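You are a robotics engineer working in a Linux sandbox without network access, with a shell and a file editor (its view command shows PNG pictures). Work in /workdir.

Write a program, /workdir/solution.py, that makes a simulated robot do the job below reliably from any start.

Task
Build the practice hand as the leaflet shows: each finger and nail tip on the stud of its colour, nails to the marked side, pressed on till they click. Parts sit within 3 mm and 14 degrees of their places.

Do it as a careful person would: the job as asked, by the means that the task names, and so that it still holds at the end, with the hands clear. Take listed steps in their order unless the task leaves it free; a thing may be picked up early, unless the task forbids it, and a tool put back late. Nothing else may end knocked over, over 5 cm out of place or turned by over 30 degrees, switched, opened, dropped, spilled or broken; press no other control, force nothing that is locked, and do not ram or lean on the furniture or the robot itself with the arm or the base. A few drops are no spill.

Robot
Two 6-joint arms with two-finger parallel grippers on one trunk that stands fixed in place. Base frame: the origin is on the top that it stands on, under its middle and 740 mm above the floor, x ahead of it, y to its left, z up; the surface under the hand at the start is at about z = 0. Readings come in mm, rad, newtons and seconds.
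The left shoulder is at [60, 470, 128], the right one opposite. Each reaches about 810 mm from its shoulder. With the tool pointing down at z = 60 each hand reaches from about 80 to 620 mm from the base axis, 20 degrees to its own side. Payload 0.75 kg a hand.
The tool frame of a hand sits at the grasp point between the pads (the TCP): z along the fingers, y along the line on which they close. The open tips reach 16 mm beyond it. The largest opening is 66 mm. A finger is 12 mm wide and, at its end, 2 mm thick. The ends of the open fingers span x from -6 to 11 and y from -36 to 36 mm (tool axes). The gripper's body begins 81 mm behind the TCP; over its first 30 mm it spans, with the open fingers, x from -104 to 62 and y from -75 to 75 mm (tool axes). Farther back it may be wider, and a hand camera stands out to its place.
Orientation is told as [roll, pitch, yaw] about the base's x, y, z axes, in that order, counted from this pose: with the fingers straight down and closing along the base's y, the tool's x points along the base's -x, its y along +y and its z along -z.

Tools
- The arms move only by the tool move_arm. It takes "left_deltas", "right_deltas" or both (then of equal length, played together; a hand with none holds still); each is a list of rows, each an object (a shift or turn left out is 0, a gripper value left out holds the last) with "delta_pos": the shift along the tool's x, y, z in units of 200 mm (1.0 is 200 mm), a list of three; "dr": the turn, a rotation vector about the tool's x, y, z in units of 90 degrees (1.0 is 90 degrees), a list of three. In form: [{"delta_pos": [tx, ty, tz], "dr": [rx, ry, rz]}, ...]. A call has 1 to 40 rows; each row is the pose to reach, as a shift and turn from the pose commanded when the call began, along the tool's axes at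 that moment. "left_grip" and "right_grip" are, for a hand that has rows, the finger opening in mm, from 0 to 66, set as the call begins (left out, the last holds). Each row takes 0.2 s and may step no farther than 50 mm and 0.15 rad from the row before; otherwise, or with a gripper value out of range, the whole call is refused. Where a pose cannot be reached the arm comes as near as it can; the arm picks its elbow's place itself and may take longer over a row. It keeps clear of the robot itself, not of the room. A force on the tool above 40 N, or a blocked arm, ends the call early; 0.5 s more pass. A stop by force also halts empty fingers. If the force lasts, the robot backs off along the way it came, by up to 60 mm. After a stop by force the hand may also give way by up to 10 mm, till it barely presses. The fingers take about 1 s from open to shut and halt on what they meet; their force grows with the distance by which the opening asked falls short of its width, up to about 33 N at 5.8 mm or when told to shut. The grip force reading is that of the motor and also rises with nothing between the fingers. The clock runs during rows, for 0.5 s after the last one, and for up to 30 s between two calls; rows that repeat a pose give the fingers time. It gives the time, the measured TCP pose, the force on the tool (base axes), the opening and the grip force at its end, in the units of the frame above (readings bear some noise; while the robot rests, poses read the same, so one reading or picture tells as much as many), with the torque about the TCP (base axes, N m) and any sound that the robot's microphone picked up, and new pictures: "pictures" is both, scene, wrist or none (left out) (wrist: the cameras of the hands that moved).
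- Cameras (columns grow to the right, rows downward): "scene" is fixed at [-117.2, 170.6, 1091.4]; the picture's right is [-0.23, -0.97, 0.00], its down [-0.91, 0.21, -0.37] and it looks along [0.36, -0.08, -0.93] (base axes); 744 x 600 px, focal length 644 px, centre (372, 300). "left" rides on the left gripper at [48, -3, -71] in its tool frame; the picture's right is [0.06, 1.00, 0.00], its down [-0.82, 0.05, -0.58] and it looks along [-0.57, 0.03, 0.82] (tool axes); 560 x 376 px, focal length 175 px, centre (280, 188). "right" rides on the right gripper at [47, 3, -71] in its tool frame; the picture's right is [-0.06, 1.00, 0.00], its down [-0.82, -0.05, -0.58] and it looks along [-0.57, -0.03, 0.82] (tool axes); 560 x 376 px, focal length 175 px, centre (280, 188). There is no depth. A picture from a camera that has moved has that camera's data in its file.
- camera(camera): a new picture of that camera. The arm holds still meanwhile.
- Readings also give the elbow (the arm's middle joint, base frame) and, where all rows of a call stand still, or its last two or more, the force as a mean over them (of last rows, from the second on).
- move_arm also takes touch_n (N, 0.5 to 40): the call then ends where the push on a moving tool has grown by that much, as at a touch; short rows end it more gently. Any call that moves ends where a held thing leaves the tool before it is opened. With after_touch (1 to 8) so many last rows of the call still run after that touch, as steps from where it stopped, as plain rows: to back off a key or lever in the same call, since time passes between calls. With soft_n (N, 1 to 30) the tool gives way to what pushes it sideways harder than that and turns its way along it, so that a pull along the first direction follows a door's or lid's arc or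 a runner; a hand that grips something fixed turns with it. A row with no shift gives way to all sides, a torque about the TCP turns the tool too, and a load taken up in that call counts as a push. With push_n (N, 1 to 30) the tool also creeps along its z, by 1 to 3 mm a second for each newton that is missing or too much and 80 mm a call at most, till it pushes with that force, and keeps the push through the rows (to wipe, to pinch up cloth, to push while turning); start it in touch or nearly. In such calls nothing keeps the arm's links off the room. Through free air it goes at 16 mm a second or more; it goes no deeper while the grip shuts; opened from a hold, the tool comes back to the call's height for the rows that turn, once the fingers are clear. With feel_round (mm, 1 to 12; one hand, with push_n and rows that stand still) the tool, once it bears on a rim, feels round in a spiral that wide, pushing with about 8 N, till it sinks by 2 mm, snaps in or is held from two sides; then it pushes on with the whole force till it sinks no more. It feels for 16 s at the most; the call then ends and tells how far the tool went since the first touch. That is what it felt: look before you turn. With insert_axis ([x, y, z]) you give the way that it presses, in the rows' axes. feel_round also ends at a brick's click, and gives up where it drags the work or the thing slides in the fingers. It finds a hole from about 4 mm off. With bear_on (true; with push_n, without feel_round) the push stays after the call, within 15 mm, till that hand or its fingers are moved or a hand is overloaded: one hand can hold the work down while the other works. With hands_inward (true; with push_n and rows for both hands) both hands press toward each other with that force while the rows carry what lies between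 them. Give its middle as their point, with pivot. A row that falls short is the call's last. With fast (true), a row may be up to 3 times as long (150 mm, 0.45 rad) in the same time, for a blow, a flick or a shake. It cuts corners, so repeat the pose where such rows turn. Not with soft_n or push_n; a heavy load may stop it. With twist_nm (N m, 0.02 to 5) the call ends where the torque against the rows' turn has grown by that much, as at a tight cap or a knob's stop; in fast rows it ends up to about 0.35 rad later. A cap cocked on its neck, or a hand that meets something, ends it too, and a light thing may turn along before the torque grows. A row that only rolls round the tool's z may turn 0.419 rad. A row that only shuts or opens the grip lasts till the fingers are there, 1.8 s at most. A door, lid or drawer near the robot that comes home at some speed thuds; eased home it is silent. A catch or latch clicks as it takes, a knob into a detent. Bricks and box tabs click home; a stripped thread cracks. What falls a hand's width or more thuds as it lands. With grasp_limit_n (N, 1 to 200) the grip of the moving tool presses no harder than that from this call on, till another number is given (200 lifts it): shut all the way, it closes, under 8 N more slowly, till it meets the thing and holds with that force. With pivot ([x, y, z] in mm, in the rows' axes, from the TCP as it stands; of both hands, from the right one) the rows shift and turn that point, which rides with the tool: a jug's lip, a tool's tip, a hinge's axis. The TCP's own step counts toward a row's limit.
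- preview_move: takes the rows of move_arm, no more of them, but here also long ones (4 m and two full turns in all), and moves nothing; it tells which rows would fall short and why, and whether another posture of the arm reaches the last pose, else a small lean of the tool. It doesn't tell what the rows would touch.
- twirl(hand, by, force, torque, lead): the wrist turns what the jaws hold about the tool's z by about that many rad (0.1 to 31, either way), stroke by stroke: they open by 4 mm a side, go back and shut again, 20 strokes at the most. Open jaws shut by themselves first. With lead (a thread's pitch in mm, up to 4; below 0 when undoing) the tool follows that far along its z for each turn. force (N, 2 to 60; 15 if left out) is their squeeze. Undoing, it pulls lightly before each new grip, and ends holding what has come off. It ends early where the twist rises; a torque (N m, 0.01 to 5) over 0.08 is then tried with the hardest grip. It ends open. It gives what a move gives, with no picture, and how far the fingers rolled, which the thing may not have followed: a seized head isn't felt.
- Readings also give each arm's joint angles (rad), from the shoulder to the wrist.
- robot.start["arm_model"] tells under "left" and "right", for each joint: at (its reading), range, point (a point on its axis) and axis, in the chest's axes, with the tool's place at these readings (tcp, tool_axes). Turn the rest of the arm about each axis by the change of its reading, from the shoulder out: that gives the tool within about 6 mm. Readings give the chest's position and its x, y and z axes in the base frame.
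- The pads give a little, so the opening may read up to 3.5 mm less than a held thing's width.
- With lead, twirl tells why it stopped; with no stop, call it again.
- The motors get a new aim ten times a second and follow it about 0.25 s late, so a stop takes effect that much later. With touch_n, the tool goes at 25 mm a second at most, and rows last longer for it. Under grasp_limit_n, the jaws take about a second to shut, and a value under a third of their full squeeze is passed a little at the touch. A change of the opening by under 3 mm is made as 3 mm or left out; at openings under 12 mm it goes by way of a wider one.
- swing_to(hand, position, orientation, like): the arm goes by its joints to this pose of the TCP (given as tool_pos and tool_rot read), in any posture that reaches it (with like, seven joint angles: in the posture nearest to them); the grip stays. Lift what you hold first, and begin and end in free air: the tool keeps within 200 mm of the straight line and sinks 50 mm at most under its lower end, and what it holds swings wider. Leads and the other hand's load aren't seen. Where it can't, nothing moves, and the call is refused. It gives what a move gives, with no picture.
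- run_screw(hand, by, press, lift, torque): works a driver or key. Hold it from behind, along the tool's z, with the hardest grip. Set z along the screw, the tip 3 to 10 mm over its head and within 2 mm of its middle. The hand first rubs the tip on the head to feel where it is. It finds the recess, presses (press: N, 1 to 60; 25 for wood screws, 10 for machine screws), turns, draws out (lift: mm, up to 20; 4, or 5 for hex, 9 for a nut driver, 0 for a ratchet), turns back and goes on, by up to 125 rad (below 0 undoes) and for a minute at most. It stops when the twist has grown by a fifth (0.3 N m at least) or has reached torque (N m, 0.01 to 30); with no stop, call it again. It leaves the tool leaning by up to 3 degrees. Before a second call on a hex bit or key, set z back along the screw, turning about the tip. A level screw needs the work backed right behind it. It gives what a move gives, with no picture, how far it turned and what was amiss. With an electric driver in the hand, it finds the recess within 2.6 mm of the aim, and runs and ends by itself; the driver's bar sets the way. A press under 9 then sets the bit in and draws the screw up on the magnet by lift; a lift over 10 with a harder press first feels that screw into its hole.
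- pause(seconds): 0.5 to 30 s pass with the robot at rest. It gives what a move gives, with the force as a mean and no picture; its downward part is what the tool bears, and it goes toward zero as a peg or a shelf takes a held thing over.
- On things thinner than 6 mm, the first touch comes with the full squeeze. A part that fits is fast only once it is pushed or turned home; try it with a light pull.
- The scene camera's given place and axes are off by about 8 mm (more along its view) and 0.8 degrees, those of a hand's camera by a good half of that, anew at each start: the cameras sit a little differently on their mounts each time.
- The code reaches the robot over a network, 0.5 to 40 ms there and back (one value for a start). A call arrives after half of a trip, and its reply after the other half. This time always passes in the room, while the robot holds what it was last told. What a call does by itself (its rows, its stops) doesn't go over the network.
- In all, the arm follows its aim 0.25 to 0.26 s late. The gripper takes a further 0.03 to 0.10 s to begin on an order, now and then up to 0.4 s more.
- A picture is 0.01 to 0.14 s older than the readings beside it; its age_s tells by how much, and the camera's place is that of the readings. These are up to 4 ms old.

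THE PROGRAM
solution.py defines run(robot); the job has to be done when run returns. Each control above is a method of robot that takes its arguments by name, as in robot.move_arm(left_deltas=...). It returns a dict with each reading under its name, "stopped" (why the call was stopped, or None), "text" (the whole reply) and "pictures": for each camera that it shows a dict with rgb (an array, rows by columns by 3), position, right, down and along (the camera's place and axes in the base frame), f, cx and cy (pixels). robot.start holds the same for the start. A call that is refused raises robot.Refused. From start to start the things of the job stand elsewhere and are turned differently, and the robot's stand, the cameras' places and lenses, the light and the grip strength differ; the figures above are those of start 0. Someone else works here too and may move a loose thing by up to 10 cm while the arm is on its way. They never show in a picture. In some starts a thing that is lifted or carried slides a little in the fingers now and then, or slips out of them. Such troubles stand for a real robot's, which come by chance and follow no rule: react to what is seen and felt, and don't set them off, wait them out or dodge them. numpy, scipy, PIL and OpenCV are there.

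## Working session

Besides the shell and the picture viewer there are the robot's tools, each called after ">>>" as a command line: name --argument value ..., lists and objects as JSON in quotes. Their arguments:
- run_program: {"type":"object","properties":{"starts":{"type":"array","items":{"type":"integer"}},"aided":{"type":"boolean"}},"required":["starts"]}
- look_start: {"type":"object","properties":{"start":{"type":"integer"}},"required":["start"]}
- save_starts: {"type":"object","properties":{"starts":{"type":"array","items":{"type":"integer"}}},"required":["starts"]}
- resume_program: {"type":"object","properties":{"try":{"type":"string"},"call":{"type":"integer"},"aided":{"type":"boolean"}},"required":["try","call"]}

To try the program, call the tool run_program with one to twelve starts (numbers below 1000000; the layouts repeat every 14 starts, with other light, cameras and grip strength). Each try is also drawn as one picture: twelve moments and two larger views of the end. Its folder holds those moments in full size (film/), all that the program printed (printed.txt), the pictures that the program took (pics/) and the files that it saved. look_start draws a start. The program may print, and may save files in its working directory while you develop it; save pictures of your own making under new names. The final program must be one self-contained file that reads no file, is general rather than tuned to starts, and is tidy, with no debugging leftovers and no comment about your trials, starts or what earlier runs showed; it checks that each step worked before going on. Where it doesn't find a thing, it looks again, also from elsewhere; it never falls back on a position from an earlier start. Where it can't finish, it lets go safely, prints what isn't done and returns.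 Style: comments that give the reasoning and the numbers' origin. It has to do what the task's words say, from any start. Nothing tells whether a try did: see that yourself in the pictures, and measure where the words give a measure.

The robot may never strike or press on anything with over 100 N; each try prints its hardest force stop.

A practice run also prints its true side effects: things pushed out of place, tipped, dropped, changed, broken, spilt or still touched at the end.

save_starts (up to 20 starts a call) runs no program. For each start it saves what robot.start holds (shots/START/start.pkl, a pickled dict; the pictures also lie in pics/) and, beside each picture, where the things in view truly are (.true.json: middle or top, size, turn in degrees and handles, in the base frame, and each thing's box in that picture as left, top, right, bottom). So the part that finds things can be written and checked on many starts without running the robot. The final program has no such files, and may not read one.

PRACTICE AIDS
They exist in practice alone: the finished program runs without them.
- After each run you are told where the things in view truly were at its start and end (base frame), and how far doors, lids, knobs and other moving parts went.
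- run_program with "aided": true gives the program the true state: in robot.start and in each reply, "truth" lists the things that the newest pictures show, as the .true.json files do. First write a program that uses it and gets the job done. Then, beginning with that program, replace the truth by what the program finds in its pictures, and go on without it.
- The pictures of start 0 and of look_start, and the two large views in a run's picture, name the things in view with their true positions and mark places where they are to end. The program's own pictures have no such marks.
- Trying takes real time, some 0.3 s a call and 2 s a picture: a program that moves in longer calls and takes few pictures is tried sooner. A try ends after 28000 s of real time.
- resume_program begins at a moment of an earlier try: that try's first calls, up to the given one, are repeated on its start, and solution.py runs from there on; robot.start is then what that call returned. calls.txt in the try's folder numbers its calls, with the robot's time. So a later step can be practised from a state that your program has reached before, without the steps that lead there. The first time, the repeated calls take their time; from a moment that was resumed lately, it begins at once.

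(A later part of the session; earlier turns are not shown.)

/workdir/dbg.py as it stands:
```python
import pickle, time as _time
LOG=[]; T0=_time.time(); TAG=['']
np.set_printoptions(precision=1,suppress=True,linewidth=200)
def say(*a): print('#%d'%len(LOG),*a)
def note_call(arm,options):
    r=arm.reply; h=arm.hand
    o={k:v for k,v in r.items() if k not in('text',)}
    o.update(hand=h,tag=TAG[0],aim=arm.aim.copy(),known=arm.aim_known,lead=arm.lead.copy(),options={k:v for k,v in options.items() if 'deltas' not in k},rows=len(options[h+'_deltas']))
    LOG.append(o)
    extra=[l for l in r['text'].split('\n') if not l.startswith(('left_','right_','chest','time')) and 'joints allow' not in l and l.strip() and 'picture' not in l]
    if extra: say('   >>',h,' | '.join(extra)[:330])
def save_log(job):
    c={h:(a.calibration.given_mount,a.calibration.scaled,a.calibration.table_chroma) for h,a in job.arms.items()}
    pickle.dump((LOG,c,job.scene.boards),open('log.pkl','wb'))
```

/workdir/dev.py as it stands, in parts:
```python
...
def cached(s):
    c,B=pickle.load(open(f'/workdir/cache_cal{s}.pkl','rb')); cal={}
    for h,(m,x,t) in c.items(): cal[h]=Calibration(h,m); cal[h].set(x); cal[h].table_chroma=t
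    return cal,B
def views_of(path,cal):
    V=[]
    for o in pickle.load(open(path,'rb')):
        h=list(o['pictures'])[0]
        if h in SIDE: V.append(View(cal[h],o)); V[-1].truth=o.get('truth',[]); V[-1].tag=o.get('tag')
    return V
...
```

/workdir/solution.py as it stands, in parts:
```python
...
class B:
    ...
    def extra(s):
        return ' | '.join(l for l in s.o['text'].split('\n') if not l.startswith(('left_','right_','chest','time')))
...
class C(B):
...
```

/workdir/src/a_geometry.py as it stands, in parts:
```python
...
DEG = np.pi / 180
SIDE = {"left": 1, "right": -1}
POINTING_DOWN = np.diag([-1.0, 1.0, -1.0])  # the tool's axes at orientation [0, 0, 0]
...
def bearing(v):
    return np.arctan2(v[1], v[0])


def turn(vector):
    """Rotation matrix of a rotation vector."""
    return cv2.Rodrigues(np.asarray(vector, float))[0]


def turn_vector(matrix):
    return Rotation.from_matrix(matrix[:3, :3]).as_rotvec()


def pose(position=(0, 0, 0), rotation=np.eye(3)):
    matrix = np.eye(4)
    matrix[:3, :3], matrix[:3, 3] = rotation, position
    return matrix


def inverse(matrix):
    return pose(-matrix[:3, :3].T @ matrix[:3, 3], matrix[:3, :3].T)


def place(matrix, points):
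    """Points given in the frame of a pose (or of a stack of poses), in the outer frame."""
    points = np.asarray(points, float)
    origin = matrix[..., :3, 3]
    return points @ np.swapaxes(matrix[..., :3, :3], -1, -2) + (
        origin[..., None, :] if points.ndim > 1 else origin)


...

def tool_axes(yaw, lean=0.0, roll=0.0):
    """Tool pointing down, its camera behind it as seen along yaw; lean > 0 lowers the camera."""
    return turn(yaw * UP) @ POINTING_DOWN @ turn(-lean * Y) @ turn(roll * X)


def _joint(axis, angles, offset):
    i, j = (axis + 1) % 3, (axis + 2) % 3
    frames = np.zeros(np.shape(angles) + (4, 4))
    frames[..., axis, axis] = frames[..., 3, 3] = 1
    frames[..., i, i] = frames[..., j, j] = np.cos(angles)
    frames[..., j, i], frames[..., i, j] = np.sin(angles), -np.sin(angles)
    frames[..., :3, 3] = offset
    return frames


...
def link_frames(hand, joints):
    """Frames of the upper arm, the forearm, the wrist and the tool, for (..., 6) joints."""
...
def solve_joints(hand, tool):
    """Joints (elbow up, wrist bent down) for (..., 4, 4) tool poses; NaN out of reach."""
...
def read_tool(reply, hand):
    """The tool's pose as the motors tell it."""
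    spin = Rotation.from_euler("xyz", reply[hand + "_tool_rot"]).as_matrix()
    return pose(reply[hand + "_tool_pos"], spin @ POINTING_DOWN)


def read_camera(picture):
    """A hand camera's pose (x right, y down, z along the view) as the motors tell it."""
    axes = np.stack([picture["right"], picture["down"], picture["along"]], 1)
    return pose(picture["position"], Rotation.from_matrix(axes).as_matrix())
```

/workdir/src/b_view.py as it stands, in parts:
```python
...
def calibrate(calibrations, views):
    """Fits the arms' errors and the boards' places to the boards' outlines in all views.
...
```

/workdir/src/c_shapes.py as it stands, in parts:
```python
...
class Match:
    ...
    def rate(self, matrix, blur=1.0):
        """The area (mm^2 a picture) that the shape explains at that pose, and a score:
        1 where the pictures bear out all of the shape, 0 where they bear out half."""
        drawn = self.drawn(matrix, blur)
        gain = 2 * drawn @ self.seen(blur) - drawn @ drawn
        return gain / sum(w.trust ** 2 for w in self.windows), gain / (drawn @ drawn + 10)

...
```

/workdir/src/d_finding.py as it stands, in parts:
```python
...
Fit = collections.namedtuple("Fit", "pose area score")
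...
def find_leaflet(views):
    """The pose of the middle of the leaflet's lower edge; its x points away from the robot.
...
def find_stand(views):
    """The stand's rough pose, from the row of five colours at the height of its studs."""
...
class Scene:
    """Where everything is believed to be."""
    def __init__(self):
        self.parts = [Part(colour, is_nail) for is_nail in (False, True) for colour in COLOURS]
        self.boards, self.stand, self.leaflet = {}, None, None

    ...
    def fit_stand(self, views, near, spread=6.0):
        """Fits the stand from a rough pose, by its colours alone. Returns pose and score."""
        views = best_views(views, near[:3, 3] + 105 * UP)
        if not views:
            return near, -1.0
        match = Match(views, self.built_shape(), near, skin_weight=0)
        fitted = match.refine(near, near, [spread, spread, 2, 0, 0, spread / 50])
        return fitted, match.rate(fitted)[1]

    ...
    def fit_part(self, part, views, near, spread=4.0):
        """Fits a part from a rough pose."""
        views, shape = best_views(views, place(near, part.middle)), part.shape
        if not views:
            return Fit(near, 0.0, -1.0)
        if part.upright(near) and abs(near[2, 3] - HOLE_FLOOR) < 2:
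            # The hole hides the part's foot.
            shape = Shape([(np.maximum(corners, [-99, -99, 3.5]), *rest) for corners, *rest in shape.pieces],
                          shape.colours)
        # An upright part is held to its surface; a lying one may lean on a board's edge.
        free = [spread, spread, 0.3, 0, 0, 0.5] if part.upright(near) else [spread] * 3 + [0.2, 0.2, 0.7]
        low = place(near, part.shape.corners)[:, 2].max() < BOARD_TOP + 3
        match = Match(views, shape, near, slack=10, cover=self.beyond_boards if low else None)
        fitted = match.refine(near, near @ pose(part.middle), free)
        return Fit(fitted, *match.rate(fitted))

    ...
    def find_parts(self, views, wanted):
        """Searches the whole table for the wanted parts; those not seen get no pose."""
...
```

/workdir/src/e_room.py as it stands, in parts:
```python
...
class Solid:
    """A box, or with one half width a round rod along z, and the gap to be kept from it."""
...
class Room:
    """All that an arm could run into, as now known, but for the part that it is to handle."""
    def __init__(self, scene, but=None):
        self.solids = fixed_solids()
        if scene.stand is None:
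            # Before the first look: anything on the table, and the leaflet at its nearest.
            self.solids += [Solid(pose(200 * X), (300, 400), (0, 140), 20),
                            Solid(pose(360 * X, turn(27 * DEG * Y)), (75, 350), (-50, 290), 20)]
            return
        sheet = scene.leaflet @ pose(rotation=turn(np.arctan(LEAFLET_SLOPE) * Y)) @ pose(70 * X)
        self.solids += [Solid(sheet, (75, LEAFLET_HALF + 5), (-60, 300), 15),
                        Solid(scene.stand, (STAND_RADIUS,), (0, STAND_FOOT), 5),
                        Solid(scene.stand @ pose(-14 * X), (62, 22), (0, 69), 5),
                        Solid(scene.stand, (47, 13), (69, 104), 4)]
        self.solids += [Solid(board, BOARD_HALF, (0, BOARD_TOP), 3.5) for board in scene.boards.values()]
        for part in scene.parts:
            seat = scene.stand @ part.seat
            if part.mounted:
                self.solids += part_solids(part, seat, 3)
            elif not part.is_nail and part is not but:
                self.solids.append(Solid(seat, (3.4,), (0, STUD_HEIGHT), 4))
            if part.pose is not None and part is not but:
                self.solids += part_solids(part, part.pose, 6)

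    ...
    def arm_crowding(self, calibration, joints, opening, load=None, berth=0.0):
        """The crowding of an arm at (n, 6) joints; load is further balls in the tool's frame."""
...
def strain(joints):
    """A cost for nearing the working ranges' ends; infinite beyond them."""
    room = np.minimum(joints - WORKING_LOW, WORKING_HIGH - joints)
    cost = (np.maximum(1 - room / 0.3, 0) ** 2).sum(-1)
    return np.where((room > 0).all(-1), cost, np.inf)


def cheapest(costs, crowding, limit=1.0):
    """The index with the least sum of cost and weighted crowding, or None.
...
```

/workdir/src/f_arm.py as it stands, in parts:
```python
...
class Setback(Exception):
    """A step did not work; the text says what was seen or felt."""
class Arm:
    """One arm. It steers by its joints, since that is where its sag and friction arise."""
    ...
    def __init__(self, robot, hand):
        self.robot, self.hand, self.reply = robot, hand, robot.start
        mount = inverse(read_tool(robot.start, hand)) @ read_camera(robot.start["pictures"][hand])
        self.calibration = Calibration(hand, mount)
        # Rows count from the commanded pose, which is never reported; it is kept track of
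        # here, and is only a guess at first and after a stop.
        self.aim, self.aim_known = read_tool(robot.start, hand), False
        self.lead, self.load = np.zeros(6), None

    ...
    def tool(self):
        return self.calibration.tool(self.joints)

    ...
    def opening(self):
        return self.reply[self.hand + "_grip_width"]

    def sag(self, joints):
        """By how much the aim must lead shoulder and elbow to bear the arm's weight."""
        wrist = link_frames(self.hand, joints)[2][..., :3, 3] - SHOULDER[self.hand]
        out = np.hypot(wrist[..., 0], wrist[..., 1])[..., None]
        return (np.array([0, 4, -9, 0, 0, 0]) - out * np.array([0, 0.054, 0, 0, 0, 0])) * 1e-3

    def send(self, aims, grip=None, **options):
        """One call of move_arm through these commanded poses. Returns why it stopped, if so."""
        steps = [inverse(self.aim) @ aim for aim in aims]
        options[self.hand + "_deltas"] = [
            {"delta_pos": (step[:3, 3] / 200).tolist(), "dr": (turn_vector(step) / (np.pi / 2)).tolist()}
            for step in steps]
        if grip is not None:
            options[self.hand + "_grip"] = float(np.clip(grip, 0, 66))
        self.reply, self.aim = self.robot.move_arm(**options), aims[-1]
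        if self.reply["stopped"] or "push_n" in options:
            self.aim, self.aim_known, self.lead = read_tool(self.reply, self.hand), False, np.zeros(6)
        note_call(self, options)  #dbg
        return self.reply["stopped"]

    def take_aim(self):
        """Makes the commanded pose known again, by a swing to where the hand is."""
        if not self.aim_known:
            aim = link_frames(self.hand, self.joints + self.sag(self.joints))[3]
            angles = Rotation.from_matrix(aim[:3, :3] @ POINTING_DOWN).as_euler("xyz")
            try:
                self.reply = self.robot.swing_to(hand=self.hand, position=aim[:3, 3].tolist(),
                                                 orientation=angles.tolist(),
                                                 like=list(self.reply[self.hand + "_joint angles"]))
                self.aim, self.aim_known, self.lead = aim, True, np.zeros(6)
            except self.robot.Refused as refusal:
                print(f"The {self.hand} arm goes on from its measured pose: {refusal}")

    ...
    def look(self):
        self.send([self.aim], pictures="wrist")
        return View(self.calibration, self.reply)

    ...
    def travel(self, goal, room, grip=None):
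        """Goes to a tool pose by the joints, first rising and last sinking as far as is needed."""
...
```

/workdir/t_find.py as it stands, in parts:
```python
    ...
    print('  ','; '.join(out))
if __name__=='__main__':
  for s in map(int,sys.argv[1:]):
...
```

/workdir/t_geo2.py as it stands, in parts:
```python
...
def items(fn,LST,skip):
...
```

```bash
cd /workdir; cat > src/g_looking.py <<'E'
# --------------------------------------------------------------------------------------
# Looking
# --------------------------------------------------------------------------------------

WIDE_OPEN = 66.0
# High views for the left arm, mirrored for the right: x, y, z, yaw, lean, roll (degrees).
# They cover its half of the table and work every joint, as the calibration needs.
SURVEY = [(220, 250, 250, 0, -10, 0), (150, 210, 240, 80, -5, 0), (60, 250, 240, 0, 0, -10),
          (170, 290, 240, -90, -5, 0), (150, 170, 240, -80, -15, 0), (170, 40, 270, -90, 0, 0),
          (190, 260, 240, -135, -35, 0), (240, 240, 250, -170, -5, 10)]
PARKED = (300, 360, 320, 0, 0, 0)


def combinations(*choices):
    """One flat array for each list of choices, running through all their combinations."""
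    return [grid.ravel() for grid in np.meshgrid(*choices, indexing="ij")]


def tool_poses(positions, yaws, leans, rolls=0.0):
    """A stack of tool poses. At yaw 0 the camera looks along x; a lean above 0 lowers it."""
    yaws, leans, rolls = np.broadcast_arrays(yaws, leans, rolls)
    return (_joint(2, yaws, positions) @ pose(rotation=POINTING_DOWN)
            @ _joint(1, -leans, 0) @ _joint(0, rolls, 0))


class Lookout:
    """The two arms as carriers of cameras, and the scene as they see it."""

    def __init__(self, robot):
        self.scene = Scene()
        self.arms = {hand: Arm(robot, hand) for hand in SIDE}
        self.busy = None

    def use(self, hand):
        """An arm to work with. The other one is parked first, out of its reach."""
        if self.busy not in (None, hand):
            self.park()
        self.busy = hand
        return self.arms[hand]

    def park(self):
        if self.busy:
            self.go_near(self.arms[self.busy], PARKED)
            self.busy = None

    def go_near(self, arm, wish):
        """Goes to a pose of the SURVEY kind, or to the nearest one that is clear of the room."""
        side, room = SIDE[arm.hand], Room(self.scene)
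        x, y, z, yaw, lean, roll = wish
        dx, dy, dz, more = combinations((-30, 0, 30, 60), (-60, -30, 0), (0, 30), (-12, 0, 12))
        tools = tool_poses(np.c_[x + dx, (y + dy) * side, z + dz], yaw * side * DEG,
                           (lean + more) * DEG, roll * side * DEG)
        joints = arm.calibration.joints(tools)
        best = cheapest(np.sqrt(dx ** 2 + dy ** 2 + dz ** 2) / 30 + abs(more) / 12 + 0.3 * strain(joints),
                        lambda i: room.arm_crowding(arm.calibration, joints[i], WIDE_OPEN, berth=15))
        if best is None:
            raise Setback(f"the {arm.hand} arm finds no clear place")
        arm.travel(tools[best], room, WIDE_OPEN)

    def look_at(self, arm, target, distance, zenith, azimuth=None, but=None):
        """A picture of a point, from about that distance and those angles, as the room allows."""
        room, calibration = Room(self.scene), arm.calibration
        around, steeper, farther, yaw, lean = combinations(
            np.arange(-180, 180, 20) * DEG, np.array([-14, 0]) * DEG, (1, 1.25, 1.6),
            np.arange(0, 360, 24) * DEG, np.array([-20, -8, 5, 18, 30]) * DEG)
        toward, tilt = around + (azimuth or 0.0), np.maximum(zenith + steeper, 0)
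        sight = np.c_[np.sin(tilt) * np.cos(toward), np.sin(tilt) * np.sin(toward), np.cos(tilt)]
        tools = tool_poses(np.zeros(3), yaw, lean)
        cameras = tools @ calibration.mount
        tools[:, :3, 3] = target + (distance * farther)[:, None] * sight - cameras[:, :3, 3]
        # The point is best seen a little above the picture's middle, clear of the fingers.
        local = np.einsum("nij,ni->nj", cameras[:, :3, :3], -sight)
        aside = (((local[:, :2] / np.maximum(local[:, 2:], 0.1) - [0, -0.3]) / [0.6, 0.38]) ** 2).sum(1)
        joints = calibration.joints(tools)
        costs = (np.where(aside < 2, 0.7 * aside, np.inf) + strain(joints) - 3 * steeper + 4 * (farther - 1)
                 + (0 if azimuth is None else 3 * abs(around)) + 0.4 * abs(joints - arm.joints).max(1))
        sight_room = Room(self.scene, but)

        def crowding(i):
            line = target + np.arange(14, 100, 8)[:, None] * sight[i, None]
            return (room.arm_crowding(calibration, joints[i], WIDE_OPEN, berth=8)
                    + 0.3 * np.minimum(sight_room.crowding(line, 0.0), 1))

        best = cheapest(np.nan_to_num(costs, nan=np.inf, posinf=np.inf), crowding)
        if best is None:
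            raise Setback(f"the {arm.hand} arm finds no place to look from")
        arm.travel(tools[best], room, WIDE_OPEN)
        return arm.look()

    def high_views(self, hand, shift=0.0):
        arm, views = self.use(hand), []
        for wish in SURVEY:
            self.go_near(arm, np.add(wish, [shift, -shift, abs(shift), 0, 0, 0]))
            views.append(arm.look())
        return views

    def low_views(self, hand):
        """Views from over each edge of a board: into the corner beside it, and slantwise
        at the parts in its holes, whose colours hardly show from straight above."""
        arm, board, views = self.use(hand), self.scene.boards[hand], []
        for outward in (X, Y, -X, -Y):
            edge = place(board, outward * np.r_[BOARD_HALF, 0])
            try:
                views.append(self.look_at(arm, edge, 195, 12 * DEG, bearing(board[:3, :3] @ outward)))
            except Setback as setback:
                print(f"One view is left out: {setback}.")
        return views

    def survey(self):
        """Calibrates the arms and finds everything."""
        scene, views = self.scene, []
        calibrations = {hand: arm.calibration for hand, arm in self.arms.items()}
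        for shift in (0, 25):
            views += self.high_views("left", shift) + self.high_views("right", shift)
            scene.boards = calibrate(calibrations, views)
            if scene.boards:
                break
        else:
            raise Setback("the parts boards are not to be seen")
        scene.leaflet = find_leaflet(views)
        scene.stand = scene.fit_stand(views, find_stand(views)).pose
        # Until the parts are found, the room has to take it that all holes are filled.
        scene.parts_unknown = True
        views += self.low_views("right") + self.low_views("left")
        scene.parts_unknown = False
        scene.boards = calibrate(calibrations, views) or scene.boards
        scene.stand = scene.fit_stand(views, scene.stand).pose
        scene.find_parts(views, scene.parts)
        return views


E
python3 - <<'E'
s=open('/workdir/src/a_geometry.py').read()
a=s.index('def tool_axes'); b=s.index('def _joint')
s=s[:a]+s[b:]
open('/workdir/src/a_geometry.py','w').write(s)
s=open('/workdir/src/d_finding.py').read()
s=s.replace("self.boards, self.stand, self.leaflet = {}, None, None","self.boards, self.stand, self.leaflet, self.parts_unknown = {}, None, None, False")
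s=s.replace('''by its colours alone. Returns pose and score."""''','''by its colours alone."""''').replace("            return near, -1.0\n","            return Fit(near, 0.0, -1.0)\n").replace("return fitted, match.rate(fitted)[1]","return Fit(fitted, *match.rate(fitted))")
open('/workdir/src/d_finding.py','w').write(s)
s=open('/workdir/src/e_room.py').read()
s=s.replace('''        for part in scene.parts:
            seat''','''        if scene.parts_unknown:
            self.solids.append(Solid(pose(200 * X), (300, 400), (0, 80), 8))
        for part in scene.parts:
            seat''')
open('/workdir/src/e_room.py','w').write(s)
s=open('/workdir/src/f_arm.py').read()
s=s.replace('''                self.aim, self.aim_known, self.lead = aim, True, np.zeros(6)
''','''                self.aim, self.aim_known, self.lead = aim, True, np.zeros(6)
                note_call(self, {self.hand + '_deltas': []})  #dbg
''')
open('/workdir/src/f_arm.py','w').write(s)
E
cat > build.sh <<'E'
#!/bin/bash
# build.sh dev [extra.py] | final
cd /workdir
if [ "$1" = final ]; then cat src/*.py | grep -v '#dbg' | python3 -c "import sys;print(sys.stdin.read().rstrip())" > solution.py
else cat src/*.py dbg.py $2 > solution.py; fi
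python3 -m py_compile solution.py && wc -l solution.py
E
chmod +x build.sh
cat > exp/x_survey.py <<'E'
def run(robot):
    job=Lookout(robot)
    try:
        job.survey(); say([(p.name,p.pose is not None) for p in job.scene.parts if p.pose is None],round(_time.time()-T0))
        job.park()
    finally: save_log(job)
E
./build.sh dev exp/x_survey.py
cat > t_fake.py <<'E'
from dev import *
import dev
exec(open('dbg.py').read(),dev.__dict__)
class Fake:
    class Refused(Exception): pass
    def __init__(s,st):
        s.start=pickle.load(open(f'shots/{st}/start.pkl','rb')); s.o=dict(s.start); s.aim={h:read_tool(s.start,h) for h in SIDE}; s.rows=0; s.calls=0
        s.mount={h:inverse(s.aim[h])@read_camera(s.start['pictures'][h]) for h in SIDE}
    def rep(s):
        o=dict(s.o,stopped=None,text='',pictures={}); s.calls+=1
        for h,T in s.aim.items():
            q=solve_joints(h,T); T=link_frames(h,q-Arm.sag(type('A',(),dict(hand=h)),q))[3]
            o[h+'_tool_pos']=T[:3,3]; o[h+'_tool_rot']=Rotation.from_matrix(T[:3,:3]@POINTING_DOWN).as_euler('xyz'); C=T@s.mount[h]
            o['pictures'][h]=dict(s.start['pictures'][h],position=C[:3,3],right=C[:3,0],down=C[:3,1],along=C[:3,2])
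        return o
    def swing_to(s,hand,position,orientation,like): s.aim[hand]=pose(position,Rotation.from_euler('xyz',orientation).as_matrix()@POINTING_DOWN); return s.rep()
    def move_arm(s,**k):
        for h in SIDE:
            if h+'_deltas' in k:
                T0=s.aim[h]; last=T0
                for r in k[h+'_deltas']:
                    T=T0@pose(np.array(r['delta_pos'])*200,turn(np.array(r['dr'])*np.pi/2)); d=inverse(last)@T; last=T; s.rows+=1
                    assert np.linalg.norm(d[:3,3])<50 and np.linalg.norm(turn_vector(d))<.15,(d,turn_vector(d))
                s.aim[h]=T
                if k.get(h+'_grip') is not None: s.o[h+'_grip_width']=k[h+'_grip']
        return s.rep()
if __name__=='__main__':
  for st in (1,3,4):
    r=Fake(st); j=Lookout(r); t=time.time()
    for h in SIDE:
        for v in j.high_views(h): 
            if st==1: print(h,v.tool[:3,3].round(),v.joints)
    print(r.rows,r.calls,time.time()-t)
    cal,B=cached(st); V=views_of(f'runs/006_start{st}/log.pkl',cal); sc=j.scene; sc.boards=B; sc.leaflet=find_leaflet(V); sc.stand=find_stand(V); sc.parts_unknown=True; t=time.time()
    for h in ('right','left'):
        for v in j.low_views(h): print(h,v.eye.round(),v.tool[:3,3].round(),v.joints)
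    print(r.rows,r.calls,time.time()-t)
E
export OMP_NUM_THREADS=1 OPENBLAS_NUM_THREADS=1; python3 t_fake.py
```

```text
1329 solution.py
left [219. 249. 246.] [-0.9 -0.2  0.2 -0.1  1.7 -0.9]
left [149. 212. 240.] [-1.2 -0.3  0.3 -0.   1.5 -2.6]
left [ 60. 253. 240.] [-1.6 -0.4  0.3  0.   1.8 -1.6]
left [170. 292. 239.] [-1.1 -0.4  0.4  0.   1.7  0.5]
left [149. 168. 240.] [-1.3  0.  -0.   0.   1.9  0.1]
left [168.  37. 269.] [-1.3  0.3 -0.6 -0.   1.8  0.3]
left [189. 262. 240.] [-1.4 -0.2  0.3  0.5  1.8  1. ]
left [242. 238. 250.] [-1.  -0.1  0.1  0.1  1.7  2. ]
right [ 217. -251.  250.] [ 0.9 -0.2  0.2  0.1  1.7  0.9]
right [ 180. -177.  270.] [ 1.2 -0.2  0.1  0.   1.6  2.6]
right [  29. -223.  240.] [ 1.7 -0.3  0.2  0.   1.8  1.7]
right [ 200. -263.  240.] [ 1.1 -0.2  0.2 -0.1  1.8 -0.5]
right [ 149. -168.  240.] [ 1.3  0.  -0.  -0.   1.9 -0.1]
right [168. -37. 269.] [ 1.3  0.3 -0.6  0.   1.8 -0.3]
right [ 189. -232.  241.] [ 1.4 -0.1  0.2 -0.5  1.8 -1. ]
right [ 241. -240.  255.] [ 1.  -0.2  0.1 -0.1  1.7 -2. ]
225 36 3.0881500244140625
right [ 338. -298.  186.] [ 309. -274.  109.] [ 0.8 -0.1  0.5 -0.2  1.1 -1.7]
right [ 213. -134.  185.] [ 180. -155.  109.] [ 1.3 -0.1  0.5 -0.1  1.  -2.5]
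right [  67. -227.  195.] [  46. -227.  112.] [ 1.9 -0.3  0.7 -0.4  1.2 -1.3]
right [ 160. -339.  195.] [ 176. -326.  112.] [ 0.9 -0.2  0.7  0.   1.5  0. ]
left [334. 257. 186.] [317. 225. 109.] [-0.8  0.1  0.3  0.1  1.2  1.2]
left [173. 385. 190.] [172. 349. 113.] [-0.9 -0.5  0.9  0.1  1.3  0.7]
left [ 12. 256. 191.] [ 26. 222. 114.] [-1.7 -0.2  0.6 -0.1  1.3 -0.4]
left [175. 134. 186.] [206. 153. 109.] [-1.1  0.1  0.3 -0.2  1.2 -1.4]
364 55 7.197383403778076
223 36 2.9768309593200684
right [ 310. -212.  185.] [ 273. -201.  109.] [ 1.  -0.   0.4 -0.1  1.1 -1.9]
right [ 130. -110.  185.] [  98. -131.  109.] [ 1.5 -0.   0.4 -0.1  1.1 -2.2]
right [  -9. -260.  191.] [   6. -225.  114.] [ 1.7 -0.2  0.6  0.1  1.3  0.5]
right [ 163. -320.  195.] [ 173. -301.  112.] [ 1.1 -0.2  0.7 -0.1  1.4 -0.2]
left [323. 247. 186.] [307. 215. 110.] [-0.9  0.1  0.3  0.1  1.2  1.2]
left [158. 369. 190.] [157. 333. 114.] [-1.1 -0.5  0.9  0.1  1.3  0.6]
left [  2. 235. 190.] [ 15. 201. 114.] [-1.7 -0.1  0.5 -0.1  1.3 -0.4]
left [168. 118. 186.] [199. 136. 110.] [-1.1  0.1  0.3 -0.2  1.2 -1.5]
369 56 6.298688650131226
221 36 2.6188292503356934
right [ 324. -220.  185.] [ 287. -210.  109.] [ 0.9  0.   0.4 -0.1  1.1 -1.9]
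right [163. -91. 185.] [ 131. -112.  109.] [ 1.4  0.   0.4 -0.1  1.1 -2.3]
right [  44. -217.  195.] [  23. -219.  112.] [ 2.  -0.2  0.7 -0.4  1.2 -1.2]
right [ 163. -303.  195.] [ 163. -282.  112.] [ 1.2 -0.2  0.6 -0.2  1.4 -0.4]
left [323. 223. 186.] [306. 191. 109.] [-0.9  0.2  0.2  0.1  1.3  1.1]
left [186. 377. 190.] [184. 339. 113.] [-0.9 -0.5  0.8  0.1  1.3  0.7]
left [  7. 280. 187.] [ 21. 245. 110.] [-1.7 -0.3  0.7 -0.1  1.3 -0.4]
left [147. 125. 190.] [185. 127. 113.] [-1.2  0.1  0.3 -0.1  1.3 -1.1]
357 55 6.491880655288696
```

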